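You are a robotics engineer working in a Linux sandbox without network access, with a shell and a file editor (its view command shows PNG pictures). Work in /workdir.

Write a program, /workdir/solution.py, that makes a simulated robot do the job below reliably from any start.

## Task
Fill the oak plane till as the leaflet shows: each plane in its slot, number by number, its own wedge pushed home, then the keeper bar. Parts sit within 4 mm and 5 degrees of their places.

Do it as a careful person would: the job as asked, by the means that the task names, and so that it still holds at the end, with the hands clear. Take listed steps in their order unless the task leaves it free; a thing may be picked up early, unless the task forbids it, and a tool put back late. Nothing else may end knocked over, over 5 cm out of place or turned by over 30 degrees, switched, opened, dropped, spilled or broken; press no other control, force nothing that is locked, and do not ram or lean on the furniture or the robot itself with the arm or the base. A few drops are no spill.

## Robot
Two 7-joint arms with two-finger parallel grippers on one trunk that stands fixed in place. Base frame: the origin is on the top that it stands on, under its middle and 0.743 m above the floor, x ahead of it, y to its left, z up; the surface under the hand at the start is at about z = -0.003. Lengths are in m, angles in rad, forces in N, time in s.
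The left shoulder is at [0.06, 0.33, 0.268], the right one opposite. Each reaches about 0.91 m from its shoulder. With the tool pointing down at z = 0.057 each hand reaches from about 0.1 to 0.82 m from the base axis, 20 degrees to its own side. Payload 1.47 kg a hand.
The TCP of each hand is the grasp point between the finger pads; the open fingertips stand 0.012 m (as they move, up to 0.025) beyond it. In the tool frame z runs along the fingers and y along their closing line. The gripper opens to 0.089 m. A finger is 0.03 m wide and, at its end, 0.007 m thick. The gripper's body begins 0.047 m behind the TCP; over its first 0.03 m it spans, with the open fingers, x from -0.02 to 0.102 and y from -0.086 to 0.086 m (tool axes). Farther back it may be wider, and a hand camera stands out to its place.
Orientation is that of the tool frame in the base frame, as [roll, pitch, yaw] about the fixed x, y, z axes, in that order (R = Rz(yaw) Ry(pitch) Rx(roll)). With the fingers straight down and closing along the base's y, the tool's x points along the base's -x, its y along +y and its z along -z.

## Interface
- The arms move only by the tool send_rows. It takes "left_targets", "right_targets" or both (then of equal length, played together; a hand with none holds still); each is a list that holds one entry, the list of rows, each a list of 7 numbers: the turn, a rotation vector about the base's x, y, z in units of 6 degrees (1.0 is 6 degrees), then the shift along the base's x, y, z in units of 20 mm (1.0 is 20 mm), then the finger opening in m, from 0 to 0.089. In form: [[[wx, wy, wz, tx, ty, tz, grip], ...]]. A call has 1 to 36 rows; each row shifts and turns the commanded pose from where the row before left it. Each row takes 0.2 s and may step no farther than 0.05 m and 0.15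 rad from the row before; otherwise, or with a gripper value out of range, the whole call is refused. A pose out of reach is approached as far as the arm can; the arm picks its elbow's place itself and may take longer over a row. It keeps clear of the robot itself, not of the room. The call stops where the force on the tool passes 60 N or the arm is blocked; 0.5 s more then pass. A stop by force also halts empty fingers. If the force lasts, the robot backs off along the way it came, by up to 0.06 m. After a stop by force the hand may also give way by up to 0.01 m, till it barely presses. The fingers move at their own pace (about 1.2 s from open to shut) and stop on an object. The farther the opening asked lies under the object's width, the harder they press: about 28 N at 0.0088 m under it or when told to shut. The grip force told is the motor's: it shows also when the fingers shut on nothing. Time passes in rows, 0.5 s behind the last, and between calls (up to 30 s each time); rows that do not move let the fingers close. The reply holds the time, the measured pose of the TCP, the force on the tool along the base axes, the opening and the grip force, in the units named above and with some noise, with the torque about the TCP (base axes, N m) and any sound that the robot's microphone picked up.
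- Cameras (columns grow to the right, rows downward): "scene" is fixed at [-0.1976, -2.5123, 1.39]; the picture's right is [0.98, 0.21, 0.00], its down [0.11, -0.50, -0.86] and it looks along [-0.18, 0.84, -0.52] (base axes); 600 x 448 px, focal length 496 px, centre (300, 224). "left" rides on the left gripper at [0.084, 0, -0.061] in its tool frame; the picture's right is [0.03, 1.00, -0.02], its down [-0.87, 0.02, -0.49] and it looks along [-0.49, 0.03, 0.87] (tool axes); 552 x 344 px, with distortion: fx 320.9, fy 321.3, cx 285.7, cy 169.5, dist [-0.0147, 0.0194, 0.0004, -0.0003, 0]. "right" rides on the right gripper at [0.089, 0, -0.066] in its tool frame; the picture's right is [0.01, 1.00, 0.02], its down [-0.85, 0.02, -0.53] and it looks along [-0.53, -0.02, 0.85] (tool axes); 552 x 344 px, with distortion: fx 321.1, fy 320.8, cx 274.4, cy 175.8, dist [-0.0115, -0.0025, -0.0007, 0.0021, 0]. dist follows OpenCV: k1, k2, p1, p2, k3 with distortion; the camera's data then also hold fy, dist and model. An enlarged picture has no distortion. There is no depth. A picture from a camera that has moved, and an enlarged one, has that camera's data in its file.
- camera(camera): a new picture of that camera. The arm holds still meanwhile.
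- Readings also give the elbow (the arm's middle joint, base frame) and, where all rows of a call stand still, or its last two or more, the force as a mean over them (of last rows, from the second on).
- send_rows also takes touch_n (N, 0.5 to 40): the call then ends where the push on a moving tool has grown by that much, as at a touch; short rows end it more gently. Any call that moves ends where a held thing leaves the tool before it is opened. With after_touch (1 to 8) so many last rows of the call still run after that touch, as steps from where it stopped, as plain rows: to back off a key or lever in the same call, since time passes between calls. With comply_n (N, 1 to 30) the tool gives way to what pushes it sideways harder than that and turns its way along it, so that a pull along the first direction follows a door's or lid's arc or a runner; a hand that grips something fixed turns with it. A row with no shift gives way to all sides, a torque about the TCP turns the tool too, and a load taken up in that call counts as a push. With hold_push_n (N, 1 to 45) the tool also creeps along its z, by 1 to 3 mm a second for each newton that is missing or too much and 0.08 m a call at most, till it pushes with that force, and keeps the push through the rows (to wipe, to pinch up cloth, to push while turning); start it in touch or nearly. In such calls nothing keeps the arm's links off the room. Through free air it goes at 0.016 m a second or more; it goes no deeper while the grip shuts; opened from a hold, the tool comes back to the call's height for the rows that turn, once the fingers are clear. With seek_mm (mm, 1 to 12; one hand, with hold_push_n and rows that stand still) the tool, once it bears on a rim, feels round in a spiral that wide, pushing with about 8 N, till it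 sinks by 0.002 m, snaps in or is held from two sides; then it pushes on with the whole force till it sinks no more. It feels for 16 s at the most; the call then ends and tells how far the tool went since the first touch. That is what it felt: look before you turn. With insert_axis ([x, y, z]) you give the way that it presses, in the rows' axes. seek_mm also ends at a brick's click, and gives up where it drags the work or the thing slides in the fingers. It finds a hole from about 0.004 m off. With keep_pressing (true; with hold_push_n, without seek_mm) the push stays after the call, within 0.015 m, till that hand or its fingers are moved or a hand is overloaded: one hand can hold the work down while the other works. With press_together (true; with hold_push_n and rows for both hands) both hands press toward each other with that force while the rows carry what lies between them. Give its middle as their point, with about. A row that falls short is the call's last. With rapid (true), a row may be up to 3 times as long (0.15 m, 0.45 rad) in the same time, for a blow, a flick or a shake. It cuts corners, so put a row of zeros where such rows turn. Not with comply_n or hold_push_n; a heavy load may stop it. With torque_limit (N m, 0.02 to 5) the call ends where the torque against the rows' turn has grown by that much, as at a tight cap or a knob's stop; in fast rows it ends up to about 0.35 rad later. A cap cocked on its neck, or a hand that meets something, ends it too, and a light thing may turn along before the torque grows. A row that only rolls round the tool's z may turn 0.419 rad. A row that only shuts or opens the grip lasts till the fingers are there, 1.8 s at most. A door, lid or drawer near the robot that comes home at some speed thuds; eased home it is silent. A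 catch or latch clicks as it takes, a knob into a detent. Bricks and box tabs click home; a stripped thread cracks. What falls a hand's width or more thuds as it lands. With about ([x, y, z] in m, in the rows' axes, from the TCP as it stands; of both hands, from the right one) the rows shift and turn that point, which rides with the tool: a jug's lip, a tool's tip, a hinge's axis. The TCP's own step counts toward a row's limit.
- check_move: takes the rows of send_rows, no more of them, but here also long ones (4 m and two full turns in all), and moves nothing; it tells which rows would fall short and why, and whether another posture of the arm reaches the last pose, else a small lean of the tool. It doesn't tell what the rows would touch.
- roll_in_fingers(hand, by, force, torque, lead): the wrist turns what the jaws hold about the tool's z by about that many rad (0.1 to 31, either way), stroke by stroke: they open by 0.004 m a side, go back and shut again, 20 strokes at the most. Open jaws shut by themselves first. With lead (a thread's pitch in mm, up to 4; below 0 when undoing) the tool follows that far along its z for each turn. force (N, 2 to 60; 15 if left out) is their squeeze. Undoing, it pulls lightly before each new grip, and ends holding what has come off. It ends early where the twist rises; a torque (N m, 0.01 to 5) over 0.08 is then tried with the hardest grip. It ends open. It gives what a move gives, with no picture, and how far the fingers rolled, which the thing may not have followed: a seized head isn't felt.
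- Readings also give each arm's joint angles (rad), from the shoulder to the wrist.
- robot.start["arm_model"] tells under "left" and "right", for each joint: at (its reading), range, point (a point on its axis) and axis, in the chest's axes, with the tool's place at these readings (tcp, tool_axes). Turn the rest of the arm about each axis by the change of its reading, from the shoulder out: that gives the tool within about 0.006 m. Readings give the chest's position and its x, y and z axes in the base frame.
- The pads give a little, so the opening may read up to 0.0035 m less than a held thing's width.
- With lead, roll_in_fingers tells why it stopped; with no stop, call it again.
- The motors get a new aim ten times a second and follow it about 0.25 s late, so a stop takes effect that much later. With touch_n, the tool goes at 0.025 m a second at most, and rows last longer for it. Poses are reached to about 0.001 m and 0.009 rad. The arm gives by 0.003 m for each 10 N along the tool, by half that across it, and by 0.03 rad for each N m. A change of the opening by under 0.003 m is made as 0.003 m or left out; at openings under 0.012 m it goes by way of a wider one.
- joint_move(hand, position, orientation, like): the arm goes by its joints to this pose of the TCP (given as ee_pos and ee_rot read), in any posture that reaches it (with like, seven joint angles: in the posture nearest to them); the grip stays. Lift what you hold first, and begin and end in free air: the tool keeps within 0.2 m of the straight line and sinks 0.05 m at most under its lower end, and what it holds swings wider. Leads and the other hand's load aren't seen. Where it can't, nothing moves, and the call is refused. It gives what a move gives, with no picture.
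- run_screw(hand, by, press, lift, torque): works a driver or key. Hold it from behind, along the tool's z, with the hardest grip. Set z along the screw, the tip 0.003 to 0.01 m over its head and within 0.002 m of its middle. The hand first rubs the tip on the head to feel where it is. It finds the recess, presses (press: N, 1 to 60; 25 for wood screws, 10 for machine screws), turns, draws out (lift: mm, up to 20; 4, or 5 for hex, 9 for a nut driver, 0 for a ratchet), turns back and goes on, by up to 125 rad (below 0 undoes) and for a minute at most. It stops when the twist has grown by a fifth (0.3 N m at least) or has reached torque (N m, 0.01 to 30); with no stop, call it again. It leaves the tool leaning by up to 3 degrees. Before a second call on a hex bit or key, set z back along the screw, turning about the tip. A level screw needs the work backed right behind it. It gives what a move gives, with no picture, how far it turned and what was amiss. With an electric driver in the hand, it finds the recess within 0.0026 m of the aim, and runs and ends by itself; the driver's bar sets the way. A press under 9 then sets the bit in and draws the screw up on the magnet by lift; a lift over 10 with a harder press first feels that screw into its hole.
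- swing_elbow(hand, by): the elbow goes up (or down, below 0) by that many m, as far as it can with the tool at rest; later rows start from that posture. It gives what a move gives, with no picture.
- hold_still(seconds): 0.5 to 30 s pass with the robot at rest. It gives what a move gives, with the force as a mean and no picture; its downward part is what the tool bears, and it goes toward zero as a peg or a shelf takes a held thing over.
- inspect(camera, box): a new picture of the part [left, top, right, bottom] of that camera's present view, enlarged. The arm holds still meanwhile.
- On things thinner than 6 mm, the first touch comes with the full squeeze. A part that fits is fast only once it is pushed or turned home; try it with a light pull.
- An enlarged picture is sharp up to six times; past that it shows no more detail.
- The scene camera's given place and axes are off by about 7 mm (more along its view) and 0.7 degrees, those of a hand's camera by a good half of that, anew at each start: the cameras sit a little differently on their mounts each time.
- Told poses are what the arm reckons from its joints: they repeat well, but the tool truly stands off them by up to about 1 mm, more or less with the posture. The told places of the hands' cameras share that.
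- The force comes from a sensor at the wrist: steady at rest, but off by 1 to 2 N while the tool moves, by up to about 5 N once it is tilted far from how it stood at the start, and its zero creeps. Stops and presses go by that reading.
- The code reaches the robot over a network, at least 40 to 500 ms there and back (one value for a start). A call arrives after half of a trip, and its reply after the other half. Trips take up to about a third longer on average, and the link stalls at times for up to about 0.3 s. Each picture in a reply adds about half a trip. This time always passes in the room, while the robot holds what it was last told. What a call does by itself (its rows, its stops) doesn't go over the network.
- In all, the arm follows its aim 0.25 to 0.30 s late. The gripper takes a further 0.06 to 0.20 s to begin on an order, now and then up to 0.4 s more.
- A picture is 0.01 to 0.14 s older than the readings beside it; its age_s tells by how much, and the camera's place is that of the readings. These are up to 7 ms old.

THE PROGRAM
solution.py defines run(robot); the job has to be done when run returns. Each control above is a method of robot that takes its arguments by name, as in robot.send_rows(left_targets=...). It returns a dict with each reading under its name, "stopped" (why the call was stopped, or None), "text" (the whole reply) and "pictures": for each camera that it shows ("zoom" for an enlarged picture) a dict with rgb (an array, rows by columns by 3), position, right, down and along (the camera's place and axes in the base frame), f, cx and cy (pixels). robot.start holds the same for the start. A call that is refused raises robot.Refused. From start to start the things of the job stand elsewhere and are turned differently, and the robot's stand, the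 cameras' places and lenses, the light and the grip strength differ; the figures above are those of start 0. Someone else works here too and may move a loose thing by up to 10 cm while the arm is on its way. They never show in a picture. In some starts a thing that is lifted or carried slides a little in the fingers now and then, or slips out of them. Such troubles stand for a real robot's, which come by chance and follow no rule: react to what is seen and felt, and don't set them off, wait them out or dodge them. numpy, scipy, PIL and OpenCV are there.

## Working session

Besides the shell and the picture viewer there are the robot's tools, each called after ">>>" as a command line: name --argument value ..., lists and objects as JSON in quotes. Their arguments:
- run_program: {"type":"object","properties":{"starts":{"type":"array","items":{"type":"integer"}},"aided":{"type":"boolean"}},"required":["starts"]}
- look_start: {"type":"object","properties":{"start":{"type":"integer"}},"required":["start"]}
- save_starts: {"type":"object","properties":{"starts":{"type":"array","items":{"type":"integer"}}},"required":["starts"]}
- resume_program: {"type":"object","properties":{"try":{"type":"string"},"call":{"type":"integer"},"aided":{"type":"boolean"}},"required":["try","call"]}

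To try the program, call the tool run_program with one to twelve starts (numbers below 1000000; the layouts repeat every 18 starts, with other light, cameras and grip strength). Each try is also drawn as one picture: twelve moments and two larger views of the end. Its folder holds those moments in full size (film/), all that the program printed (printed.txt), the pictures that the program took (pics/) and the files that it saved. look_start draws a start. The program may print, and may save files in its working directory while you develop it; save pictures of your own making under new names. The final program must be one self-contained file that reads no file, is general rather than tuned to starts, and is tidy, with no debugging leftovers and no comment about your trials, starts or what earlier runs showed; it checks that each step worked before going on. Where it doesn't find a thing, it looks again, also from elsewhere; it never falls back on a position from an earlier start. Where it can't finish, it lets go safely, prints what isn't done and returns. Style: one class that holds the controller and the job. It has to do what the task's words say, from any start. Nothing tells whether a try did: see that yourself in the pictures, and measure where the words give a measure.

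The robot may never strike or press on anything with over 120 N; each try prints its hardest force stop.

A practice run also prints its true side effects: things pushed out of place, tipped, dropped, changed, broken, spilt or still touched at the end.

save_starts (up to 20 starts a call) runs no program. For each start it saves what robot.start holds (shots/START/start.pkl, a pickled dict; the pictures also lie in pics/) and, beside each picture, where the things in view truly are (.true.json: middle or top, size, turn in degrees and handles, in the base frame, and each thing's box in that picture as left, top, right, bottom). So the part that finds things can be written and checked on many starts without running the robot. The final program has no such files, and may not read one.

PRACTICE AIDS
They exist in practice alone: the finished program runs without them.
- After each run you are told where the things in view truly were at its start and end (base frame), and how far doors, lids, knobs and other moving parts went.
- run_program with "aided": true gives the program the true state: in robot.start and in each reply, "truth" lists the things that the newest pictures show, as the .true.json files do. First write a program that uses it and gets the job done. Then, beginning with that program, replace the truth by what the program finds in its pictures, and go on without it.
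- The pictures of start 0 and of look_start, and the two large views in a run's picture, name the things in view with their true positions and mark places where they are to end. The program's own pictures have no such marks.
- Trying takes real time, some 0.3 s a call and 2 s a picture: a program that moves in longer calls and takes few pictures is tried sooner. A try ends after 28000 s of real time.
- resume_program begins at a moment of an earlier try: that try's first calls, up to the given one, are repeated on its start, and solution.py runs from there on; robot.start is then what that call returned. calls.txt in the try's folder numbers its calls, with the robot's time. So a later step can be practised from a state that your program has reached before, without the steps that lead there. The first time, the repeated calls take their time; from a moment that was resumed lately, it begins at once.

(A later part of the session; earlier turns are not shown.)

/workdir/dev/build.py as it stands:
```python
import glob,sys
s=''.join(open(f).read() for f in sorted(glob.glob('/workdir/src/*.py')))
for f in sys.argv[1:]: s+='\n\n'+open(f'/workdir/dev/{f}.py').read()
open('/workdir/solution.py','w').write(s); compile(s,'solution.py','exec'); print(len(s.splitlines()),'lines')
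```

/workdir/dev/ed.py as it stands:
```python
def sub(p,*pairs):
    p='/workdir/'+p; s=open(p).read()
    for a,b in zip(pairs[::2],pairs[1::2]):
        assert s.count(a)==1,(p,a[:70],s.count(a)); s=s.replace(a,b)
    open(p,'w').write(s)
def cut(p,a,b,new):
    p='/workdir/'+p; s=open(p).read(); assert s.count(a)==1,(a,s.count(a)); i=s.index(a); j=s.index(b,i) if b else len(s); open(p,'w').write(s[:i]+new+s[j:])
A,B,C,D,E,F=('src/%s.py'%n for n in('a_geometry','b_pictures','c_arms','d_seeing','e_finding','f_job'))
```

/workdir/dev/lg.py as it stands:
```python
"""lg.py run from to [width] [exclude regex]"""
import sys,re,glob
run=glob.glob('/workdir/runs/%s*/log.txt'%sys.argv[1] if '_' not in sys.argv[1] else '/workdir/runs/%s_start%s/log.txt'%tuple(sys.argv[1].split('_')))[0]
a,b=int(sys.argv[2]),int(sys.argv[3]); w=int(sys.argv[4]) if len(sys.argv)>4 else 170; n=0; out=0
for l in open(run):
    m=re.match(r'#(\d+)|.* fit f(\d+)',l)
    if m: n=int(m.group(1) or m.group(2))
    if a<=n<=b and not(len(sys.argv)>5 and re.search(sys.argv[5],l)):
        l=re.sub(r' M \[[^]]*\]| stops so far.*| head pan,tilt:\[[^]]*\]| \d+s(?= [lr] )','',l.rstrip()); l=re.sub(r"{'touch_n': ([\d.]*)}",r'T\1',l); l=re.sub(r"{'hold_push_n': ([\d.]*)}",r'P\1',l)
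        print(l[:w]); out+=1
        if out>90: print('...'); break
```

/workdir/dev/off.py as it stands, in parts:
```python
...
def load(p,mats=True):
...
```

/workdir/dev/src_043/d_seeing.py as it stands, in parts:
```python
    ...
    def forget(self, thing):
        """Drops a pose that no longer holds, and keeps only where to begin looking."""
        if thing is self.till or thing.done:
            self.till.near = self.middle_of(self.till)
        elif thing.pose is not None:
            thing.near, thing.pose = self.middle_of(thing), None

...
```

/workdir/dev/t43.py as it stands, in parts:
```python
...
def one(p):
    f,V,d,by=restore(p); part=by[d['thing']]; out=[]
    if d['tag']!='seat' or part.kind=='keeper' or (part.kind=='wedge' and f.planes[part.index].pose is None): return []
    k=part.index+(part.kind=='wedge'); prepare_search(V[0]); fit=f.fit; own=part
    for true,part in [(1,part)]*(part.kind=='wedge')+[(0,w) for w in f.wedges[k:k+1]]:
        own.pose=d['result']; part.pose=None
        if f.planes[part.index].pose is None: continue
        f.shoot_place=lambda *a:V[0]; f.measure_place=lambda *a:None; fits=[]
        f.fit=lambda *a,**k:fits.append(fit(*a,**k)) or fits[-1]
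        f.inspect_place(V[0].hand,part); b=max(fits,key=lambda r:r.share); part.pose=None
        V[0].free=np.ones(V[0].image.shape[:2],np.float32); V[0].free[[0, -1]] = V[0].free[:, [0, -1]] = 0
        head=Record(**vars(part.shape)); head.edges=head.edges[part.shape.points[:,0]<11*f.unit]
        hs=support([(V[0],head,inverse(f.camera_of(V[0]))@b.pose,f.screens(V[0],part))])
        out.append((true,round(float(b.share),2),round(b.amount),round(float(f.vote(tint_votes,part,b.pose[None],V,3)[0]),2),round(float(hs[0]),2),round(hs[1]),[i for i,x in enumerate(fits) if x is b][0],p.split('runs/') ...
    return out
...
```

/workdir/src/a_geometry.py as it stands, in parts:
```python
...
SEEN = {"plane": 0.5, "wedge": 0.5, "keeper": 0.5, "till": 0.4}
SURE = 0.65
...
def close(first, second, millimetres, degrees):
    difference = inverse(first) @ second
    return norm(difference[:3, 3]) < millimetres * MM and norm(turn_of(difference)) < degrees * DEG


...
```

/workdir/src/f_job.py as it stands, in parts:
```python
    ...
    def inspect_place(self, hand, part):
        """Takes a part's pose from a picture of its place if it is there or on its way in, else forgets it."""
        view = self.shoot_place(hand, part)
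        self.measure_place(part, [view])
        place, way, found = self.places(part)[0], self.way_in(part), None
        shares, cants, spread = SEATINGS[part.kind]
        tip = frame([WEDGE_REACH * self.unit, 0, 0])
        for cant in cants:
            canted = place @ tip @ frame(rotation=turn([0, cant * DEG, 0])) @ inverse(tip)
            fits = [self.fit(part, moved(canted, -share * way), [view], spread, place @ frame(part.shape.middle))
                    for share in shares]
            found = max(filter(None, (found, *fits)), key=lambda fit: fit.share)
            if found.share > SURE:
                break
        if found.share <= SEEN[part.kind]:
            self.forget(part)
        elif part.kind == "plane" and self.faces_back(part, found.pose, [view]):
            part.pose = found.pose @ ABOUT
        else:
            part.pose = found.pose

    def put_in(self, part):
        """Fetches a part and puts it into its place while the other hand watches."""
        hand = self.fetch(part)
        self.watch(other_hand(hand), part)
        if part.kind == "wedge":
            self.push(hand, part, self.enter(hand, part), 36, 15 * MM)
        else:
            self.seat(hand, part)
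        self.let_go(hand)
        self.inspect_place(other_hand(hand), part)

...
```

```bash
cd /workdir && sed -n 1,157p src/b_pictures.py
```

```text
# ---------------------------------------------------------------- pictures

def told_pose(picture):
    axes = np.array([picture["right"], picture["down"], picture["along"]]).T
    return frame(picture["position"], Rotation.from_matrix(axes).as_matrix())


def make_view(picture, **details):
    """A picture freed of distortion and grain, with its camera's data."""
    focal = np.array([picture["f"], picture.get("fy", picture["f"])], np.float32)
    centre = np.array([picture["cx"], picture["cy"]], np.float32) - 0.5
    image = np.asarray(picture["rgb"], np.float32)
    if "dist" in picture:
        lens = np.array([[focal[0], 0, centre[0]], [0, focal[1], centre[1]], [0, 0, 1]], float)
        maps = cv2.initUndistortRectifyMap(lens, np.array(picture["dist"]), None, lens, image.shape[1::-1], cv2.CV_32FC1)
        image = cv2.remap(image, *maps, cv2.INTER_CUBIC, borderMode=cv2.BORDER_REPLICATE).clip(0, 255)
    return Record(image=cv2.GaussianBlur(image, (0, 0), 0.7), focal=focal, centre=centre,
                  told=told_pose(picture), **details)


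def project(view, points):
    """Pixels of points that are given in the camera's frame."""
    return points[..., :2] / np.maximum(points[..., 2:], 1e-3) * view.focal + view.centre


def in_picture(view, pixels):
    return ((pixels > 3) & (pixels < np.array(view.image.shape[1::-1]) - 4)).all(-1)


def sample(image, pixels):
    grid = pixels.reshape(-1, pixels.shape[-2], 2).astype(np.float32)
    values = cv2.remap(image, grid, None, cv2.INTER_LINEAR, borderMode=cv2.BORDER_REPLICATE)
    return values.reshape(pixels.shape[:-1] + image.shape[2:])


def greenness(colours):
    return np.log(colours + 10) @ [-0.5, 1, -0.5]


def unobstructed(view, points, screens):
    """Which points of the camera's frame are seen; screens are solids with their poses there."""
    seen = in_picture(view, project(view, points))
    for solids, pose in screens:
        back = inverse(pose)
        seen[seen] = ~hidden(apply(back, points[seen]), back[:3, 3], solids)
    return seen


def facing(edges, eye):
    """Which edges show from the eye: creases on the near side, rounded faces at their outline."""
    sides = np.einsum("ij,ikj->ik", eye - edges[:, :2].mean(1), edges[:, 2:]) > 0
    rounded = (edges[:, 2] * edges[:, 3]).sum(1) > 0.9
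    return np.where(rounded, sides[:, 0] ^ sides[:, 1], sides.any(1))


def visible_edges(view, shape, pose, screens):
    """The ends of the short edges that are seen of a shape at that pose in the camera's frame."""
    eye = inverse(pose)[:3, 3]
    ends = shape.edges[facing(shape.edges, eye), :2]
    pixels = project(view, apply(pose, ends))
    ends = ends[in_picture(view, pixels).all(1) & (norm(pixels[:, 1] - pixels[:, 0]) > 0.7)]
    ends = ends[~hidden(ends.mean(1), eye, shape.solids)]
    return ends[unobstructed(view, apply(pose, ends.reshape(-1, 3)), screens).reshape(-1, 2).all(1)]


def firmness(contrast):
    """From a relative change of colour per pixel to a belief in an edge, 0 to 1."""
    return contrast ** 2 / (contrast ** 2 + 0.035 ** 2)


def scan(view, pixels, reach):
    """Looks for edges of the picture across each short edge, up to reach pixels either way.

    Edges of a rare direction, such as the ends of a long part, get more weight.
    """
    run = pixels[:, 1] - pixels[:, 0]
    normals = run[:, ::-1] * [-1, 1] / norm(run)[:, None]
    steps = np.arange(-np.ceil(reach) - 2, np.ceil(reach) + 3)
    along = np.linspace(0.1, 0.9, 7)[:, None, None]
    grid = pixels[:, :1, None] + run[:, None, None] * along + normals[:, None, None] * steps[:, None]
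    profile = sample(view.image, grid).mean(1)
    slope = norm(profile[:, 2:] - profile[:, :-2]) / 2
    before, here, after = slope[:, :-2], slope[:, 1:-1], slope[:, 2:]
    peak = (here > before) & (here >= after)
    offsets = steps[2:-2] + peak * 0.5 * (before - after) / np.minimum(before - 2 * here + after, -1e-6)
    weights = np.minimum(norm(run), 6) / 6
    directions = normals.T * weights @ normals / weights.sum() + 0.1 * np.eye(2)
    return Record(normals=normals, offsets=offsets, lengths=norm(run),
                  weights=weights * 0.7 * (normals @ inverse(directions) * normals).sum(1),
                  belief=peak * firmness(here / (profile[:, 2:-2].mean(2) + 25)))


def best_shift(scans, slopes, random):
    """A random search for the change of parameters that lays most edges on edges of the pictures."""
    count = slopes[0].shape[1]
    tries = np.zeros((1, count))
    for width in (1.2, 0.4, 0.15):
        tries = np.repeat(tries, 600 // len(tries), axis=0)
        tries[1:] += width * random.standard_normal((len(tries) - 1, count))
        score, total = np.zeros(len(tries)), 0.0
        for found, slope in zip(scans, slopes):
            size = found.belief.shape[1]
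            blur = max(0.8, 0.25 * width * np.median(norm(slope)))
            table = cv2.GaussianBlur(found.belief, (0, 1), blur) * blur * 2.5
            columns = np.rint(tries @ slope.T + size // 2).astype(int).clip(0, size - 1)
            score += np.minimum(table, 1)[np.arange(len(slope)), columns] @ found.weights
            total += found.weights.sum()
        tries = tries[np.argsort(0.002 * (tries ** 2).sum(1) - score / total)[:12]]
    return tries[0]


def align(place, spread, reaches, searches=0):
    """Finds the parameters that lay shapes on their pictures.

    place(parameters) lists (view, shape, pose in the camera's frame, screens); spread is how far
    each parameter is expected to be off. Random searches come first, then one robust
    least-squares step for each reach, the distance in mm within which an edge is looked for.
    """
    spread = np.asarray(spread, float)
    basis = np.diag(spread)[spread > 0]
    state = np.zeros(len(basis))
    random = np.random.default_rng(0)
    for reach in [None] * searches + list(reaches):
        nudged = [place(state @ basis + 1e-3 * row) for row in basis]
        scans, slopes, rows = [], [], []
        for k, (view, shape, pose, screens) in enumerate(place(state @ basis)):
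            ends = visible_edges(view, shape, pose, screens)
            if len(ends) < 3:
                continue
            points = apply(pose, ends)
            pixels = project(view, points)
            motion = np.stack([project(view, apply(n[k][2], ends)).mean(1) - pixels.mean(1) for n in nudged], 1) * 1e3
            if reach is None:
                span = min(3 * np.sqrt((motion ** 2).sum((1, 2))).mean() + 2, 150)
            else:
                span = max(1.6, reach * MM * view.focal[0] / points[..., 2].mean())
            found = scan(view, pixels, span)
            scans.append(found)
            slopes.append((motion * found.normals[:, None]).sum(2))
            nearest = np.arange(len(ends)), (found.belief * np.exp(-(found.offsets / span) ** 2)).argmax(1)
            weights = found.belief[nearest] * np.minimum(found.lengths, 12) / 12
            rows.append(np.c_[found.offsets[nearest], weights, np.full(len(ends), span / 2)])
        if not scans:
            break
        if reach is None:
            state += best_shift(scans, slopes, random)
            continue
        slope, (offsets, weights, tolerance) = np.vstack(slopes), np.vstack(rows).T
        step = np.zeros_like(state)
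        for _ in range(5):
            weighted = slope.T * weights / (1 + ((slope @ step - offsets) / tolerance) ** 2) ** 2
            step = np.linalg.solve(weighted @ slope + np.eye(len(state)), weighted @ offsets - state)
        state += step
    return state @ basis
```

```bash
cd /workdir/dev && sed -i 's/; head.edges=head.edges\[part.shape.points\[:,0\]<11\*f.unit\]//; s/f.screens(V\[0\],part))\])/f.screens(V[0],part))],0.4)/' t43.py && python3 t43.py | cut -c1-200
```

```text
95 131
(1, 0.67, 47, 0.57, 0.54, 47, 0, '030_start16/f0258_cream_wedge.pkl')
(1, 0.71, 47, 0.21, 0.66, 47, 0, '043_start23/f0553_brown_wedge.pkl')
(1, 0.71, 47, 0.59, 0.62, 47, 0, '030_start5/f0295_cream_wedge.pkl')
(1, 0.72, 43, 0.34, 0.63, 43, 0, '030_start16/f0222_orange_wedge.pkl')
(1, 0.73, 43, 0.26, 0.63, 43, 0, '030_start11/f0204_black_wedge.pkl')
(1, 0.74, 46, 0.04, 0.67, 46, 0, '030_start14/f0329_red_wedge.pkl')
(1, 0.8, 46, 0.04, 0.72, 46, 1, '043_start24/f0351_red_wedge.pkl')
(1, 0.83, 46, 0.04, 0.76, 46, 0, '042_start10/f0510_cream_wedge.pkl')
(1, 0.67, 47, 0.57, 0.54, 47, 0, '030_start16/f0258_cream_wedge.pkl')
(1, 0.71, 47, 0.59, 0.62, 47, 0, '030_start5/f0295_cream_wedge.pkl')
(1, 0.72, 43, 0.34, 0.63, 43, 0, '030_start16/f0222_orange_wedge.pkl')
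(0, 0.64, 29, 0.14, 0.39, 29, 75, '043_start24/f0124_red_plane.pkl')
(0, 0.64, 25, 0.17, 0.47, 25, 18, '043_start24/f0146_brown_plane.pkl')
(0, 0.61, 53, 0.2, 0.44, 53, 31, '042_start10/f0451_orange_wedge.pkl')
(0, 0.6, 29, 0.14, 0.47, 29, 58, '042_start17/f0217_cream_plane.pkl')
(0, 0.6, 29, 0.1, 0.42, 29, 20, '042_start6/f0209_red_plane.pkl')
(0, 0.6, 22, 0.19, 0.45, 22, 58, '043_start35/f0129_red_plane.pkl')
(0, 0.59, 55, 0.13, 0.38, 55, 21, '042_start10/f0298_brown_plane.pkl')
(0, 0.59, 41, 0.13, 0.46, 41, 24, '043_start35/f0149_brown_plane.pkl')
(0, 0.59, 36, 0.29, 0.33, 36, 20, '042_start2/f0322_brown_plane.pkl')
(0, 0.58, 58, 0.04, 0.41, 58, 79, '030_start11/f0242_orange_wedge.pkl')
(0, 0.57, 21, 0.23, 0.53, 21, 75, '030_start5/f0218_black_wedge.pkl')
(0, 0.55, 14, 0.28, 0.51, 14, 60, '030_start9/f0355_red_wedge.pkl')
(0, 0.54, 20, 0.09, 0.48, 20, 34, '030_start5/f0255_orange_wedge.pkl')
(0, 0.64, 25, 0.17, 0.47, 25, 18, '043_start24/f0146_brown_plane.pkl')
[(0, 0.57, 40, 0.25, 0.39, 40, 28, '043_start35/f0089_orange_plane.pkl'), (0, 0.53, 45, 0.24, 0.42, 45, 42, '030_start16/f0186_black_wedge.pkl'), (0, 0.53, 42, 0.3, 0.47, 42, 28, '042_start2/f0618_red
```

```bash
cd /workdir/dev && cat > e62.py <<'EOF'
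from ed import *
sub(F,'''        if found.share <= SEEN[part.kind]:
            self.forget(part)
        elif part.kind == "plane" and self.faces_back''','''        if found.share < (SEEN[part.kind] if close(found.pose, place, 4, 4) else SURE - 0.03):
            self.forget(part)
        elif part.kind == "plane" and self.faces_back''')
EOF
python3 e62.py; cd ..; python3 - <<'EOF'
import pickle
for n,src in ((261,'f0261_cream_wedge'),):
    import sys; sys.path.insert(0,'dev')
    d=pickle.load(open('runs/043_start30/%s.pkl'%src,'rb')); pickle.dump(dict(views=[],state=d['state']),open('runs/043_start30/s%04d.pkl'%n,'wb'))
EOF
printf "043_start30 261 1\n043_start30 274 1\n043_start30 217 1\n" >> dev/resume.txt; python3 dev/build.py log resume; ls runs/043_start30 | head -3
```

```text
2249 lines
c0033.pkl
calls.txt
f0046_black_plane.pkl
```

>>> resume_program --try "043_start30" --call 261 --aided true

```text
start 30: the program ran to its end; ended at 535 s after 26 calls; force stops 0; side effects: none; picture: runs/044_start30/film.png
truly, at the start (base frame, m): black plane middle [0.236, 0.474, 0.03], turned 178.0 degrees; black wedge middle [0.339, -0.196, 0.015], turned 179.0 degrees; orange plane middle [0.247, 0.531, 0.03], turned 168.0 degrees; orange wedge middle [0.341, -0.061, 0.015], turned 179.0 degrees; cream plane middle [0.377, 0.656, 0.03], turned -21.0 degrees; cream wedge middle [0.34, -0.106, 0.015], turned 179.0 degrees; red plane middle [0.284, 0.311, 0.03], turned 177.0 degrees; red wedge middle [0.338, -0.241, 0.015], turned 179.0 degrees; brown plane middle [0.372, 0.401, 0.03], turned 16.0 degrees; brown wedge middle [0.339, -0.151, 0.015], turned 179.0 degrees; keeper bar middle [0.363, -0.342, 0.002], turned 20.0 degrees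; leaflet middle [0.571, 0.066, 0.127], turned -92.0 degrees; oak plane till middle [0.324, 0.125, 0.053], turned -92.0 degrees; wedge rest middle [0.337, -0.151, 0.002], turned -91.0 degrees
truly, at the end (base frame, m): black plane middle [0.331, 0.237, 0.052], turned 178.0 degrees; black wedge middle [0.319, 0.237, 0.091], turned 178.0 degrees; orange plane middle [0.331, 0.192, 0.052], turned 178.0 degrees; orange wedge middle [0.319, 0.192, 0.091], turned 178.0 degrees; cream plane middle [0.329, 0.141, 0.052], turned 178.0 degrees; cream wedge middle [0.318, 0.142, 0.091], turned 179.0 degrees; red plane middle [0.328, 0.085, 0.052], turned 178.0 degrees; red wedge middle [0.338, -0.241, 0.015], turned 179.0 degrees; brown plane middle [0.326, 0.023, 0.052], turned 178.0 degrees; brown wedge middle [0.339, -0.151, 0.015], turned 179.0 degrees; keeper bar middle [0.363, -0.342, 0.002], turned 20.0 degrees; oak plane till middle [0.325, 0.125, 0.053], turned -92.0 degrees; leaflet middle [0.571, 0.066, 0.127], turned -92.0 degrees
['043_start30', '261', '1']
missing ['red wedge'] calls 287
```

```bash
cd /workdir && python3 dev/lg.py 044_30 261 300 170
```

```text
#262 r go<park 3 [304.8 145.4 264.7] [-178.1 5.9 0.5] F [0.4,0.2,-0.3] g 18.7 0
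#263 r swing swing_to<go [269.9 -429. 479.5] dq 0.00 F [0.0,0.1,-0.7] g 18.7
#264 l set_fingers<press 1 [323.5 247. 271.6] [-179.9 22.1 73.8] F [-0.3,0.2,-1.3] g 0.0 21
#265 l swing swing_to<go [260.4 142.3 271.2] dq 0.04 F [-0.7,-0.2,-0.2] g 0.0
#266 l go<press 8 [260.7 142.8 192.2] [179.9 -19.8 -1.4] F [-0.4,-0.4,-0.5] g 0.0 21
#267 l press<install 8 T4 [261.9 142.3 191.6] [179.8 -19.8 -1.4] F [-0.8,-0.3,0.2] g 0.0 21 STOP row 3 : touch
#268 l push<press 5 T40 [257.8 141.5 189.9] [179.9 -20.5 -1.5] F [0.1,0.0,8.5] g 0.0 20
#269 l push<press 2 T40 [257.7 142.4 190.3] [179.8 -20.3 -1.5] F [-4.6,-0.7,11.8] g 0.0 20
#270 l push<press 2 T40 [257.7 142.4 190.2] [179.7 -20.3 -1.5] F [-9.7,-0.3,15.3] g 0.0 20
#271 l push<press 2 T39 [257.8 142.3 190.1] [179.6 -20.3 -1.5] F [-15.5,-0.1,20.9] g 0.0 20
#272 l push<press 2 T31 [258.5 141.4 189.5] [179.4 -20.5 -1.5] F [-17.1,0.7,27.1] g 0.0 21
#273 l push<press 3 T25 [260.2 142.3 186.5] [179.3 -20.8 -1.5] F [-15.2,-0.1,28.5] g 0.0 20
 MOVED cream wedge [0.304,0.142,0.113] 178.0 55 [0.056,0.171] by [3. 0. -3.]
#274 l push<press 4 T25 [262.9 142.5 180.5] [179.2 -20.9 -1.5] F [-15.3,-0.5,28.7] g 0.0 20
 MOVED cream wedge [0.307,0.142,0.108] 178.0 55 [0.051,0.165] by [3. 0. -5.]
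#275 l push<press 5 T25 [267.8 142.5 171.7] [179.1 -20.9 -1.5] F [-14.8,-1.4,29.0] g 0.0 20
 MOVED cream wedge [0.312,0.142,0.099] 178.0 54 [0.042,0.156] by [5. 0. -9.]
#276 l push<press 4 T25 [270.4 141.6 167.7] [179.2 -21. -1.6] F [-15.3,-1.4,30.6] g 0.0 20
 MOVED cream wedge [0.315,0.142,0.095] 178.0 54 [0.038,0.152] by [3. 0. -4.]
#277 l push<press 2 T23 [271.9 143. 166.4] [179. -21. -1.6] F [-14.9,-2.6,30.7] g 0.0 20
 MOVED cream wedge [0.316,0.142,0.093] 177.0 55 [0.036,0.151] by [1. 0. -2.]
#278 l push<press 2 T23 [272.5 142.9 165.2] [179.1 -21.3 -1.6] F [-14.3,0.0,33.5] g 0.0 20
#279 l push<press 2 T21 [273.3 141.5 164.3] [179.2 -21.3 -1.6] F [-14.5,1.3,35.4] g 0.0 20
 MOVED cream wedge [0.317,0.142,0.091] 179.0 55 [0.034,0.149] by [0. 0. -2.]
#280 l push<press 2 T20 [273.5 141.6 164.1] [179.1 -21.2 -1.8] F [-19.1,-0.1,37.4] g 0.0 20
#281 l push<press 2 T15 [273.6 141.6 164. ] [178.9 -21.3 -1.8] F [-21.2,-0.6,41.4] g 0.0 20
#282 l push<press 7 [272.6 141.6 163.9] [179. -21.7 -1.7] F [-0.1,-0.1,1.8] g 0.0 22
#283 l press<install 3 [263.3 142.1 190.9] [179. -21.6 -1.7] F [-0.7,-0.3,-0.2] g 0.0 21
#284 l go<aim_camera 4 [263. 141.6 216.5] [179. -21.6 -1.7] F [-0.6,-0.4,-0.3] g 0.0 21
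#285 l swing swing_to<go [324. 247.7 272.2] dq 0.01 F [-0.5,0.2,-1.1] g 0.0
#286 l set_fingers<aim_camera 1 [323.9 247.6 271.8] [-179.8 22. 73.7] F [-0.8,0.1,-1.1] g 88.7 0
 fit f0287_oak_till measure_place share 0.80 of 208 change [0.1 -0.2 0. 0. 0. -0. ] ERR [-1.6 -0.1 -2. ] 0.4
 fit f0287_cream_plane measure_place share 0.84 of 48 change [0.1 -0.1 0. 0. 0. -0. ] ERR [-1.2 -0.2 -1.8] 0.5
 reg l [0. -0. -0. 0. 0. 0.] 0.84 of 48
 fit f0287_cream_wedge seat share 0.82 of 47 change [0.5 -0.1 0.6 0. 0.2 0. ] ERR [-1.2 -0.9 -1.4] -0.5
 off place [0.5 -0.1 0.6 0. 0.2 0. ]
```

```bash
cd /workdir && sed -i 's/self.enter(hand, part), 36, 15 \* MM)/self.enter(hand, part), 20, 15 * MM)/' solution.py && grep -n "self.enter(hand, part), 20" solution.py
```

```text
2047:            self.push(hand, part, self.enter(hand, part), 20, 15 * MM)
```

>>> resume_program --try "043_start30" --call 217 --aided true

```text
start 30: the program ran to its end; ended at 514 s after 54 calls; force stops 0; side effects: none; picture: runs/045_start30/film.png
truly, at the start (base frame, m): black plane middle [0.236, 0.474, 0.03], turned 178.0 degrees; black wedge middle [0.339, -0.196, 0.015], turned 179.0 degrees; orange plane middle [0.247, 0.531, 0.03], turned 168.0 degrees; orange wedge middle [0.341, -0.061, 0.015], turned 179.0 degrees; cream plane middle [0.377, 0.656, 0.03], turned -21.0 degrees; cream wedge middle [0.34, -0.106, 0.015], turned 179.0 degrees; red plane middle [0.284, 0.311, 0.03], turned 177.0 degrees; red wedge middle [0.338, -0.241, 0.015], turned 179.0 degrees; brown plane middle [0.372, 0.401, 0.03], turned 16.0 degrees; brown wedge middle [0.339, -0.151, 0.015], turned 179.0 degrees; keeper bar middle [0.363, -0.342, 0.002], turned 20.0 degrees; leaflet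 middle [0.571, 0.066, 0.127], turned -92.0 degrees; oak plane till middle [0.324, 0.125, 0.053], turned -92.0 degrees; wedge rest middle [0.337, -0.151, 0.002], turned -91.0 degrees
truly, at the end (base frame, m): black plane middle [0.331, 0.237, 0.052], turned 178.0 degrees; black wedge middle [0.319, 0.237, 0.091], turned 178.0 degrees; orange plane middle [0.331, 0.192, 0.052], turned 178.0 degrees; orange wedge middle [0.319, 0.192, 0.091], turned 178.0 degrees; cream plane middle [0.329, 0.141, 0.052], turned 178.0 degrees; cream wedge middle [0.317, 0.142, 0.092], turned 178.0 degrees; red plane middle [0.328, 0.085, 0.052], turned 178.0 degrees; red wedge middle [0.338, -0.241, 0.015], turned 179.0 degrees; brown plane middle [0.325, 0.023, 0.052], turned 178.0 degrees; brown wedge middle [0.339, -0.151, 0.015], turned 179.0 degrees; keeper bar middle [0.363, -0.342, 0.002], turned 20.0 degrees; oak plane till middle [0.325, 0.125, 0.053], turned -92.0 degrees; leaflet middle [0.571, 0.066, 0.127], turned -92.0 degrees
['043_start30', '217', '1']
missing ['red wedge'] calls 271
```

```bash
cd /workdir && python3 dev/lg.py 045_30 237 330 130 'reg |till|plane|swing|go<'
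```

```text
#237 r line_up<enter 4 [268.1 142.2 210.1] [179.7 5. -1.3] F [-0.5,0.5,-0.4] g 11.2 26
#238 r enter<put_in 14 T6 [274.5 142.3 199.1] [179.6 5.1 -1.3] F [-0.5,0.2,0.3] g 11.2 26 STOP row 12 : touch
 TRUE cream wedge [0.286,0.142,0.14] 178.0 55 [0.083,0.198] by [6. 0. -11.]
#239 r enter<put_in 5 T14 [274.5 142.8 199.1] [-179.9 5. -1. ] F [-7.5,-2.2,10.4] g 11.5 25
 fit f0241_cream_wedge in_hand share 0.84 of 45 change [-1. -0.3 0. -0. -0.4 -0.2] ERR [-0. -0.6 -1.3] 0.9
#242 r push<put_in 5 T12 [274.8 143.7 198.9] [-179.3 5. -0.9] F [-8.5,-2.2,20.9] g 11.5 26
#243 r push<put_in 3 [274.8 143.8 198.9] [-179.4 5. -0.7] F [-6.9,-1.5,8.5] g 12.0 26
#244 r set_fingers<let_go 1 [274.8 143.7 198.8] [-179.4 5.1 -0.7] F [-0.1,0.5,-0.1] g 18.7 0
 fit f0246_cream_wedge seat share 0.79 of 66 change [1.1 -0.3 2.8 0. 0.9 0. ] ERR [-0.7 -1.3 -1.6] 0.7
 off place [-57.5 -0.3 2.8 0. 0.9 0. ]
#248 l set_fingers<press 1 [322.9 247. 272.1] [180. 22. 73.4] F [-0.4,0.0,-1.0] g 0.0 21
#251 l press<install 9 T4 [244.3 143.4 214.2] [-179.9 -20. -1.6] F [-0.6,-0.4,0.5] g 0.0 21 STOP row 9 : touch
#252 l push<press 4 T40 [241.9 141.2 213.2] [179.7 -20.4 -1.1] F [-0.1,-0.1,6.0] g 0.0 20
#253 l push<press 2 T40 [241.5 141.5 212.9] [179.4 -20.1 -1. ] F [-6.6,0.0,10.0] g 0.0 19
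 MOVED cream wedge [0.286,0.142,0.14] 179.0 54 [0.083,0.197] by [0. 0. 0.]
#254 l push<press 2 T40 [241.6 141.3 212.9] [179.2 -20.2 -1. ] F [-11.9,0.0,15.2] g 0.0 20
#255 l push<press 2 T38 [241.6 142.3 212.7] [178.9 -20.4 -1. ] F [-14.3,0.0,21.5] g 0.0 20
#256 l push<press 2 T31 [241.6 141.9 212.6] [178.8 -20.6 -1. ] F [-15.5,0.3,26.0] g 0.0 20
#257 l push<press 2 T27 [241.7 142.8 209.6] [178.7 -20.7 -1. ] F [-16.7,0.2,27.7] g 0.0 20
 MOVED cream wedge [0.287,0.143,0.137] 178.0 54 [0.081,0.194] by [1. 1. -3.]
#258 l push<press 3 T25 [245. 143.5 205.4] [178.6 -20.7 -1. ] F [-16.7,-0.1,27.8] g 0.0 21
 MOVED cream wedge [0.289,0.143,0.133] 178.0 54 [0.076,0.19] by [2. 0. -4.]
#259 l push<press 5 T25 [249.6 142.6 197.7] [178.7 -20.7 -0.9] F [-16.4,0.0,28.0] g 0.0 20
 MOVED cream wedge [0.294,0.142,0.125] 178.0 54 [0.068,0.182] by [5. -1. -8.]
#260 l push<press 6 T25 [256.5 142. 187.8] [178.7 -20.7 -1. ] F [-17.1,0.0,29.2] g 0.0 20
 MOVED cream wedge [0.301,0.142,0.115] 178.0 55 [0.058,0.172] by [7. 0. -10.]
#261 l push<press 8 T23 [264.6 142.3 174.7] [178.7 -20.8 -0.9] F [-14.8,-0.3,29.1] g 0.0 20
 MOVED cream wedge [0.309,0.142,0.102] 178.0 54 [0.045,0.159] by [8. 0. -13.]
#262 l push<press 6 T25 [271.6 142.2 166.7] [178.7 -20.8 -1. ] F [-15.2,-0.7,30.3] g 0.0 20
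 MOVED cream wedge [0.316,0.142,0.094] 178.0 55 [0.037,0.151] by [7. 0. -8.]
#263 l push<press 2 T23 [272.6 142.3 165.6] [178.6 -20.9 -1. ] F [-15.1,-1.1,31.4] g 0.0 20
#264 l push<press 2 T23 [272.9 142.2 165.2] [178.6 -20.9 -1.1] F [-17.3,0.2,34.7] g 0.0 20
#265 l push<press 2 T19 [273. 141.8 164.9] [178.7 -21. -1.3] F [-18.3,2.0,38.4] g 0.0 20
#266 l push<press 6 [272.8 142.3 165. ] [178.8 -20.8 -1.2] F [-0.9,0.1,0.4] g 0.0 21
#267 l press<install 3 [263.2 142.7 191.9] [178.6 -21. -1.1] F [-0.5,-0.3,-0.3] g 0.0 21
#270 l set_fingers<aim_camera 1 [324.1 246.9 271.2] [180. 22. 73.4] F [-0.6,0.1,-1.4] g 88.7 0
 fit f0271_cream_wedge seat share 0.82 of 47 change [-0.2 -0. 0.5 -0. 0.1 -0. ] ERR [-1. -1.1 -1.8] 0.6
 off place [-0.2 -0. 0.5 -0. 0.1 -0. ]
```

```bash
cd /workdir && grep -nE "^!!|^==|STOP.*(force|N)" runs/043_start23/log.txt | cut -c1-260 | tail -22; python3 dev/lg.py 043_23 303 400 150 'reg |swing|go<|fit '
```

```text
127:== red plane 0 #109
154:== brown plane 0 #129
181:== black wedge 0 #149
197:!! Trouble: the black wedge slipped out of the right hand.
200:== black wedge 1 #165
273:== orange wedge 0 #223
324:== cream wedge 0 #262
375:== red wedge 0 #301
390:!! Trouble: the red wedge sticks in its rest.
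391:== red wedge 1 #314
427:!! Trouble: the red wedge sticks in its rest.
430:== red wedge 2 #350
451:!! Trouble: the red wedge sticks in its rest.
457:== red wedge 3 #374
564:== brown wedge 0 #465
579:!! Trouble: the brown wedge sticks in its rest.
580:== brown wedge 1 #478
614:#511 1625s l set_down<fetch 14 {'touch_n': 6} [531.1 353.9 35.9] [-179.9 0.2 -150.3] F [-0.1,0.0,0.4] M [-0.03,0.03,0.02] g 15.2 24 STOP row 14 : touch stops so far:1,the hardest at 60 N
647:#537 1672s l enter<put_in 15 {'touch_n': 6} [265. -101.4 211.4] [180. 15. 2.6] F [-0.2,-0.2,0.6] M [0.05,0.01,0.03] g 15.2 24 STOP row 12 : touch stops so far:1,the hardest at 60 N
671:== oak keeper 0 #553
692:#571 1740s r seat<put_in 10 {'touch_n': 8} [385.8 10.4 126.9] [-179.9 0.2 92.6] F [0.9,-0.2,-0.6] M [0.11,0.11,-0.04] g 26.0 23 STOP row 10 : touch stops so far:1,the hardest at 60 N
706:!! The till is filled.
 grip left (4,10,13,3,0) open 13 cost 4.8
#304 l set_fingers<take 1 [270. 494.6 480. ] [-180. -0.1 80. ] F [0.2,0.4,0.2] g 26.4 0
#306 l take<pick 6 [277.6 -269.4 143.8] [180. -10. 2.7] F [-0.1,0.3,0.5] g 26.0 0
#308 l close_on<take 8 [277.9 -269.6 84.4] [179.9 -10. 2.7] F [-0.3,0.5,0.4] g 26.0 0
#309 l close_on<take 4 T6 [277.4 -270.1 43.8] [180. -10. 2.7] F [-0.2,0.5,0.3] g 26.0 0
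#310 l set_fingers<close_on 1 [277.4 -270.1 44. ] [180. -10. 2.7] F [-0.2,0.5,0.5] g 13.6 24
#311 l raise_from_rest<take 6 [277.8 -269.3 63.5] [180. -9.8 2.7] F [0.0,0.6,-2.1] g 13.6 24
#312 l raise_from_rest<take 7 [277.9 -270.8 46.4] [179.9 -10.4 2.6] F [-0.1,0.2,1.1] g 13.6 24
#313 l set_fingers<let_go 1 [278. -269.8 44.4] [-179.8 -10. 2.5] F [0.0,0.7,0.3] g 20.8 0
!! Trouble: the red wedge sticks in its rest.
== red wedge 1 #314
 grip right (38,-40,13,3,0) open 14 cost 8.0
#317 r set_fingers<take 1 [270.3 -495.1 479.9] [179.9 0. -79.8] F [0.3,0.4,-0.2] g 27.6 0
#319 r take<pick 6 [325.3 -268.6 147.6] [179.8 39.7 2.4] F [-0.2,-0.8,0.3] g 27.6 0
#321 r close_on<take 9 [325.7 -266. 87.2] [179.8 39.7 2.9] F [-0.1,-0.7,0.6] g 27.6 0
#322 r close_on<take 4 T6 [326. -265.8 47. ] [179.8 39.8 2.9] F [-0.1,-0.6,0.5] g 27.6 0
#323 r set_fingers<close_on 1 [325.9 -265.7 46.9] [179.8 39.8 3.4] F [-0.2,-0.5,0.5] g 13.6 24
#324 l set_fingers<draw_out 1 [269.9 494.9 480.2] [-179.9 0.1 79.9] F [-0.2,0.5,0.3] g 0.0 19
#325 l draw_out<take 25 [274.5 153.5 388.2] [-170.7 -16.6 -48. ] F [-0.2,0.8,0.2] g 0.0 20
#326 l draw_out<take 25 [280.8 -186.6 298.5] [-161.8 33.8 -167.2] F [-0.3,0.8,0.1] g 0.0 19
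#327 l draw_out<take 7 [279.6 -186.9 103.7] [-161.7 33.7 -167.1] F [-0.4,0.6,0.4] g 0.0 20
#328 l draw_out<take 6 T6 [321.6 -200.2 49.1] [-161.7 33.7 -167.1] F [-0.4,0.6,0.1] g 0.0 20
#329 l draw_out<take 10 T5 [321.7 -200.1 40.6] [-161.8 33.7 -167.1] F [-0.5,1.2,1.2] g 0.0 20 STOP row 8 : touch
#330 l draw_out<take 8 T36 [323.5 -203.2 40.4] [-161.4 33.9 -167. ] F [-5.7,10.7,24.5] g 0.0 20
#331 r draw_out<take 7 [325.5 -269. 56.6] [179.1 39.4 2.6] F [4.4,-6.9,-13.4] g 14.0 24
#332 hold_still None
#333 hold_still None
#334 hold_still None
#335 hold_still None
#336 hold_still None
#337 hold_still None
#338 hold_still None
#339 hold_still None
#340 l draw_out<take 10 [317.1 -198.4 54.1] [-161.7 33.7 -167.1] F [-0.4,0.4,0.2] g 0.0 20
#341 l draw_out<take 6 [281.9 -187.1 103.9] [-162.1 33.5 -167.3] F [-0.4,0.5,0.2] g 0.0 19
#345 r raise_from_rest<take 5 [325.9 -263.8 67.8] [179.8 39.8 3.4] F [-0.1,-0.8,-2.0] g 13.6 23
#346 r raise_from_rest<take 7 [330.3 -264. 54.2] [180. 39.5 3.6] F [1.6,1.5,15.4] g 13.6 24
#347 r set_fingers<let_go 1 [329.9 -264.2 53.9] [180. 39.5 3.4] F [-0.2,-0.6,0.5] g 20.4 0
!! Trouble: the red wedge sticks in its rest.
#349 l set_fingers<let_go 1 [270.3 493.6 478.2] [179.9 -0.1 79.8] F [-0.3,-0.2,0.2] g 8.0 0
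== red wedge 2 #350
 grip right (38,-40,13,3,0) open 14 cost 9.9
#352 r set_fingers<take 1 [326.3 -265.1 107.5] [180. 39.5 3.4] F [0.1,-0.6,0.3] g 27.6 0
#355 r close_on<take 9 [327.6 -262.5 93.5] [-180. 39.4 4. ] F [0.1,-0.5,0.4] g 27.6 0
#356 r close_on<take 4 T6 [327.7 -262.2 53.3] [-180. 39.4 4. ] F [0.1,-0.5,0.5] g 27.6 0
#357 r set_fingers<close_on 1 [327.7 -262.1 53.4] [180. 39.4 4.5] F [0.0,-0.5,0.5] g 13.6 24
#358 l set_fingers<draw_out 1 [270.2 495.2 480.2] [179.9 -0.1 79.8] F [-0.2,0.3,0.5] g 0.0 19
#360 l draw_out<take 7 [262.6 -182.1 121.6] [-164.2 19.4 -171.3] F [-0.3,0.5,0.4] g 0.0 20
#361 l draw_out<take 6 T6 [287.8 -197.8 57.8] [-164.1 19.4 -171.4] F [-0.4,0.6,0.5] g 0.0 19
#362 l draw_out<take 10 T5 [288.6 -197.9 40. ] [-164.1 19.4 -171.3] F [-0.5,1.3,3.5] g 0.0 20
#363 l draw_out<take 8 [263.7 -181.1 121.2] [-164.2 19.4 -171.4] F [-0.5,0.6,0.4] g 0.0 20
#366 r raise_from_rest<take 6 [327.6 -262.2 73.4] [180. 39.4 4.4] F [0.0,-0.5,-2.0] g 13.6 24
#367 r raise_from_rest<take 7 [328.1 -262.3 54.5] [180. 39.3 4.4] F [-0.1,-0.6,-1.4] g 13.6 24
#368 r set_fingers<let_go 1 [328.1 -262.2 54.2] [-180. 39.3 3.9] F [0.2,-0.4,0.4] g 20.4 0
!! Trouble: the red wedge sticks in its rest.
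#370 l set_fingers<let_go 1 [269.4 494.9 480.2] [179.9 0.2 80. ] F [0.0,0.2,0.3] g 8.0 0
== red wedge 3 #374
 grip left (38,0,13,0,0) open 14 cost 4.1
#375 l set_fingers<take 1 [269.5 495. 480.2] [179.9 0.2 80. ] F [-0.2,0.3,0.4] g 28.1 0
#377 l take<pick 6 [319.8 -262.3 152.5] [-179.9 0.9 -175.8] F [-0.1,0.4,0.7] g 28.1 0
#379 l close_on<take 9 [320.5 -262.7 92.3] [180. 0.8 -176.8] F [-0.3,0.3,0.5] g 28.1 0
#380 l close_on<take 4 T6 [320.7 -262.8 52.3] [180. 0.8 -176.8] F [0.1,0.6,0.4] g 28.1 0
#381 l set_fingers<close_on 1 [320.7 -262.8 52.3] [180. 0.8 -176.8] F [0.0,0.1,0.2] g 13.6 24
#382 r set_fingers<draw_out 1 [270.5 -495.1 479.9] [179.8 0. -80.1] F [0.2,0.4,-0.3] g 0.0 19
#384 r draw_out<take 7 [328.2 -380.3 114.2] [-179.7 35. -85.2] F [-0.2,0.7,0.4] g 0.0 19
#385 r draw_out<take 6 T6 [324.8 -339.8 57.8] [-179.7 34.9 -85.2] F [0.0,0.5,0.4] g 0.0 19
#386 r draw_out<take 11 T5 [325.6 -340.3 40.6] [-179.6 34.9 -85.2] F [-0.2,0.7,0.6] g 0.0 20 STOP row 11 : touch
#387 r draw_out<take 8 T36 [326.5 -339.7 40.7] [-179.6 34.8 -85.2] F [0.7,0.5,1.6] g 0.0 19 STOP row 8 : touch
#388 l draw_out<take 7 [321.3 -261.8 64.4] [179.7 1.1 -176.5] F [0.3,1.2,-4.0] g 13.6 24
#389 hold_still None
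#390 hold_still None
#391 hold_still None
#392 hold_still None
#393 hold_still None
#394 hold_still None
#395 hold_still None
#396 hold_still None
#397 hold_still None
#398 hold_still None
#399 hold_still None
#400 hold_still None
```

```bash
cd /workdir && grep -E "^#(33[0-9]|34[0-9]|38[5-9]|42[5-9]|43[0-9]) " runs/043_start23/log.txt | cut -c1-250; grep -E "fit f0(3[0-9][0-9]|4[0-9][0-9])_(red|brown)_wedge (take|in_hand)" runs/043_start23/log.txt | cut -c1-140; python3 dev/lg.py 043_23 465 512 150 'reg |swing|go<|fit '; grep -c "sticks" runs/0*/printed.txt | grep -v ":0"
```

```text
#330 644s l draw_out<take 8 {'touch_n': 36} [323.5 -203.2 40.4] [-161.4 33.9 -167. ] F [-5.7,10.7,24.5] M [0.17,0.11,-0.03] g 0.0 20 
#331 647s r draw_out<take 7 [325.5 -269. 56.6] [179.1 39.4 2.6] F [4.4,-6.9,-13.4] M [-0.21,-0.31,-0.11] g 14.0 24 
#332 hold_still None
#333 hold_still None
#334 hold_still None
#335 hold_still None
#336 hold_still None
#337 hold_still None
#338 hold_still None
#339 hold_still None
#340 774s l draw_out<take 10 [317.1 -198.4 54.1] [-161.7 33.7 -167.1] F [-0.4,0.4,0.2] M [-0.04,-0.03,-0.04] g 0.0 20 
#341 776s l draw_out<take 6 [281.9 -187.1 103.9] [-162.1 33.5 -167.3] F [-0.4,0.5,0.2] M [-0.05,-0.04,-0.05] g 0.0 19 
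#342 778s l go<park 3 [281.2 -187.6 127.2] [-162.1 33.4 -167.3] F [-0.3,0.3,0.2] M [-0.03,-0.02,-0.04] g 0.0 19 
#343 782s l go<park 20 [274.9 162.4 307.6] [-172. -16.6 -44.2] F [-0.6,0.3,0.5] M [-0.03,-0.07,-0.01] g 0.0 20 
#344 787s l go<park 19 [270.3 494. 478.2] [179.9 0. 80. ] F [-0.1,-0.1,0.1] M [0.01,-0.02,0.02] g 0.0 20 
#345 788s r raise_from_rest<take 5 [325.9 -263.8 67.8] [179.8 39.8 3.4] F [-0.1,-0.8,-2.0] M [0.09,-0.11,-0.03] g 13.6 23 
#346 790s r raise_from_rest<take 7 [330.3 -264. 54.2] [180. 39.5 3.6] F [1.6,1.5,15.4] M [0.13,-0.05,-0.06] g 13.6 24 
#347 793s r set_fingers<let_go 1 [329.9 -264.2 53.9] [180. 39.5 3.4] F [-0.2,-0.6,0.5] M [0.07,-0.14,-0.01] g 20.4 0 
#348 794s r let_go<take 5 [326.5 -265.1 108. ] [180. 39.4 3.4] F [-0.1,-0.5,0.4] M [0.06,-0.12,-0.01] g 20.4 0 
#349 795s l set_fingers<let_go 1 [270.3 493.6 478.2] [179.9 -0.1 79.8] F [-0.3,-0.2,0.2] M [0.02,-0.05,0.01] g 8.0 0 
#385 924s r draw_out<take 6 {'touch_n': 6} [324.8 -339.8 57.8] [-179.7 34.9 -85.2] F [0.0,0.5,0.4] M [-0.05,0.0,-0.04] g 0.0 19 
#386 927s r draw_out<take 11 {'touch_n': 5} [325.6 -340.3 40.6] [-179.6 34.9 -85.2] F [-0.2,0.7,0.6] M [-0.05,-0.03,-0.06] g 0.0 20 STOP row 11 : touch
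#387 930s r draw_out<take 8 {'touch_n': 36} [326.5 -339.7 40.7] [-179.6 34.8 -85.2] F [0.7,0.5,1.6] M [-0.06,-0.03,-0.05] g 0.0 19 STOP row 8 : touch
#388 932s l draw_out<take 7 [321.3 -261.8 64.4] [179.7 1.1 -176.5] F [0.3,1.2,-4.0] M [0.11,-0.08,0.07] g 13.6 24 
#389 hold_still None
#425 1375s l swing swing_to<go [529.5 353.7 159.6] dq 0.08 F [-0.2,-0.1,0.3] g 13.6 
#426 1378s l go<set_down 5 [530. 354.4 80. ] [180. 0. -149.9] F [0.0,0.1,0.4] M [-0.01,0.0,0.02] g 13.6 24 
#427 1380s l set_down<fetch 14 {'touch_n': 6} [531. 354.5 44.7] [180. 0. -149.9] F [-0.1,-0.1,0.4] M [0.01,-0.02,0.03] g 13.6 24 STOP row 11 : touch
#428 1382s l set_fingers<let_go 1 [530.9 354.5 44.6] [180. 0. -149.9] F [-0.1,0.0,0.4] M [0.0,-0.01,0.02] g 20.8 0 
#429 1383s l let_go<set_down 5 [529.9 354.5 105.2] [-179.9 0.1 -149.9] F [-0.1,0.0,0.2] M [0.0,-0.02,0.02] g 20.8 0 
#430 1385s l set_fingers<take 1 [529.8 354.5 104.8] [180. 0. -149.9] F [-0.1,0.1,0.1] M [-0.02,-0.01,0.02] g 27.6 0 
#431 1391s l swing swing_to<take [490.8 331.9 137.9] dq 0.04 F [0.2,0.1,0.3] g 27.6 
#433 1394s l close_on<take 9 [494.6 335.4 77. ] [179.9 -40. 30. ] F [0.1,0.3,0.4] M [-0.04,0.04,-0.01] g 27.6 0 
#434 1396s l close_on<take 4 {'touch_n': 6} [494.7 335.6 37. ] [179.9 -40. 30. ] F [0.3,0.0,0.4] M [-0.01,0.09,0.01] g 27.6 0 
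#435 1398s l set_fingers<close_on 1 [494.7 335.4 37.2] [179.9 -40. 29.7] F [0.3,-0.1,0.6] M [0.02,0.07,0.01] g 13.6 24 
#436 1400s l raise_from_rest<take 6 [494.5 335.1 57.2] [179.9 -40. 29.7] F [0.1,0.1,-0.1] M [0.0,0.03,-0.01] g 13.6 24 
#437 1401s l take<pick 2 [494.7 335.7 76.6] [179.9 -40. 29.7] F [0.1,0.1,0.1] M [-0.01,0.05,-0.02] g 13.6 24 
#438 1403s l go<fetch 6 [494.9 335.8 219.9] [179.9 -40.1 29.7] F [0.0,-0.1,0.1] M [0.01,0.03,0.0] g 13.6 24 
#439 1407s l go<fetch 17 [249.6 -37.4 242. ] [180. 15. 2.7] F [0.3,0.1,0.1] M [-0.01,0.03,0.04] g 13.6 24 
 fit f0307_red_wedge take share 0.86 of 36 change [0.4 -0.7 0.1 0. 0. -0.2] 
 fit f0320_red_wedge take share 0.70 of 21 change [-0.1 2.4 -1. 0. -0. 0.9] 
 fit f0354_red_wedge take share 0.51 of 21 change [-2.4 1.9 -0.4 0. 0. 0.8] 
 fit f0378_red_wedge take share 0.67 of 48 change [1.1 0.7 -0.1 -0. 0. -1.6] 
 fit f0432_red_wedge take share 0.89 of 57 change [4.8 0.8 -0.1 -0. 0. -0.3] 
 fit f0444_red_wedge in_hand share 0.82 of 55 change [-0.8 0. 0.7 -0. 0. -0.3] 
 fit f0447_red_wedge in_hand share 0.81 of 58 change [0.8 0. -0.5 0.1 -0.3 -0.2] 
 fit f0452_red_wedge in_hand share 0.83 of 53 change [0.4 0.3 0.3 0.1 -0.1 0.1] 
 fit f0471_brown_wedge take share 0.85 of 47 change [9.3 8.6 0.1 0. 0. 0.7] 
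 fit f0484_brown_wedge take share 0.83 of 49 change [-1.6 0.3 0.1 0. -0. 0. ] 
 off place [0.3 -0. 0.1 -0. -0.1 0. ]
== brown wedge 0 #465
 grip left (4,10,13,3,0) open 14 cost 4.7
#468 l set_fingers<take 1 [270.7 494.8 479.8] [-179.9 0.2 79.8] F [0.2,-0.1,0.5] g 28.8 0
#470 l take<pick 6 [275. -228.6 144.5] [-179.9 -10. 2.8] F [0.1,0.3,0.4] g 28.8 0
#472 l close_on<take 9 [284.9 -219.9 84.7] [-179.9 -10. 3.8] F [0.2,0.1,0.5] g 28.8 0
#473 l close_on<take 4 T6 [284.3 -220.7 44.5] [-179.9 -10. 3.8] F [0.0,0.2,0.5] g 28.8 0
#474 l set_fingers<close_on 1 [284.3 -220.7 44.7] [-179.9 -10. 3.8] F [0.1,0.4,0.9] g 15.2 24
#475 l raise_from_rest<take 6 [284.6 -219.9 64.5] [-179.9 -10. 3.8] F [0.2,0.1,-1.7] g 15.2 24
#476 l raise_from_rest<take 7 [284.4 -220.1 44.8] [179.9 -10.1 3.8] F [0.2,-0.1,-0.4] g 15.2 24
#477 l set_fingers<let_go 1 [284.4 -219.9 44.8] [-180. -10.1 3.8] F [0.1,0.1,0.4] g 22.0 0
!! Trouble: the brown wedge sticks in its rest.
== brown wedge 1 #478
 grip left (38,0,13,0,0) open 14 cost 4.0
#481 l set_fingers<take 1 [269.8 494.6 480.4] [180. 0.2 80. ] F [0.2,0.1,0.4] g 29.1 0
#483 l take<pick 6 [323.6 -217.1 142.6] [-179.9 0. -176.5] F [0.1,0.0,0.2] g 29.1 0
#485 l close_on<take 8 [322. -216.8 83.1] [-179.8 0.1 -176.5] F [0.1,-0.1,0.3] g 29.1 0
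#486 l close_on<take 4 T6 [321.9 -216.9 43.6] [-179.8 0. -176.5] F [0.1,0.0,0.7] g 29.1 0
#487 l set_fingers<close_on 1 [322. -216.9 43.5] [-179.8 0.1 -176.5] F [0.2,0.0,0.6] g 15.2 24
#488 r set_fingers<draw_out 1 [270.7 -494.3 479.8] [-179.9 0.2 -79.8] F [0.5,0.2,-0.4] g 0.0 20
#490 r draw_out<take 7 [330.9 -334.5 105.5] [-180. 35. -86.3] F [0.1,0.1,0.1] g 0.0 19
#491 r draw_out<take 6 T6 [328.2 -294.6 47.7] [180. 34.9 -86.3] F [0.0,0.3,0.1] g 0.0 20
#492 r draw_out<take 10 T5 [328.2 -294.9 40.5] [-179.9 34.9 -86.3] F [0.2,0.1,0.4] g 0.0 19 STOP row 6 : touch
#493 r draw_out<take 8 T36 [329.4 -294.3 40.6] [-179.9 34.9 -86.3] F [0.9,0.6,1.7] g 0.0 19 STOP row 8 : touch
#494 l draw_out<take 7 [323.4 -216.1 52.9] [179.8 0.2 -176.2] F [1.6,-2.3,-9.3] g 15.2 24
#495 hold_still None
#496 hold_still None
#497 hold_still None
#498 hold_still stopped (right hand): the force on the tool passed its limit at 60 N (the readings are from after the stop); the commanded pose is now
#499 hold_still None
#500 r draw_out<take 10 [329.7 -304.1 67.5] [-179.9 34.9 -86.3] F [0.2,0.6,0.2] g 0.0 20
#501 r draw_out<take 5 [330.8 -334.7 104.8] [-179.9 34.9 -86.3] F [-0.2,0.3,-0.1] g 0.0 20
#504 l raise_from_rest<take 5 [323.2 -216.7 63.4] [-179.5 0.3 -176.2] F [0.1,-0.1,0.0] g 15.2 24
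#505 l take<pick 2 [322.4 -216.6 83.3] [-179.6 0.3 -176.2] F [0.5,0.4,0.0] g 15.2 24
#511 l set_down<fetch 14 T6 [531.1 353.9 35.9] [-179.9 0.2 -150.3] F [-0.1,0.0,0.4] g 15.2 24 STOP row 14 : touch
#512 l set_fingers<let_go 1 [530.1 354.6 35.8] [-179.9 0.2 -150.3] F [0.1,0.0,0.4] g 22.4 0
runs/026_start13/printed.txt:8
runs/027_start13/printed.txt:5
runs/030_start5/printed.txt:4
runs/037_start13/printed.txt:2
runs/041_start13/printed.txt:1
runs/043_start23/printed.txt:4
```

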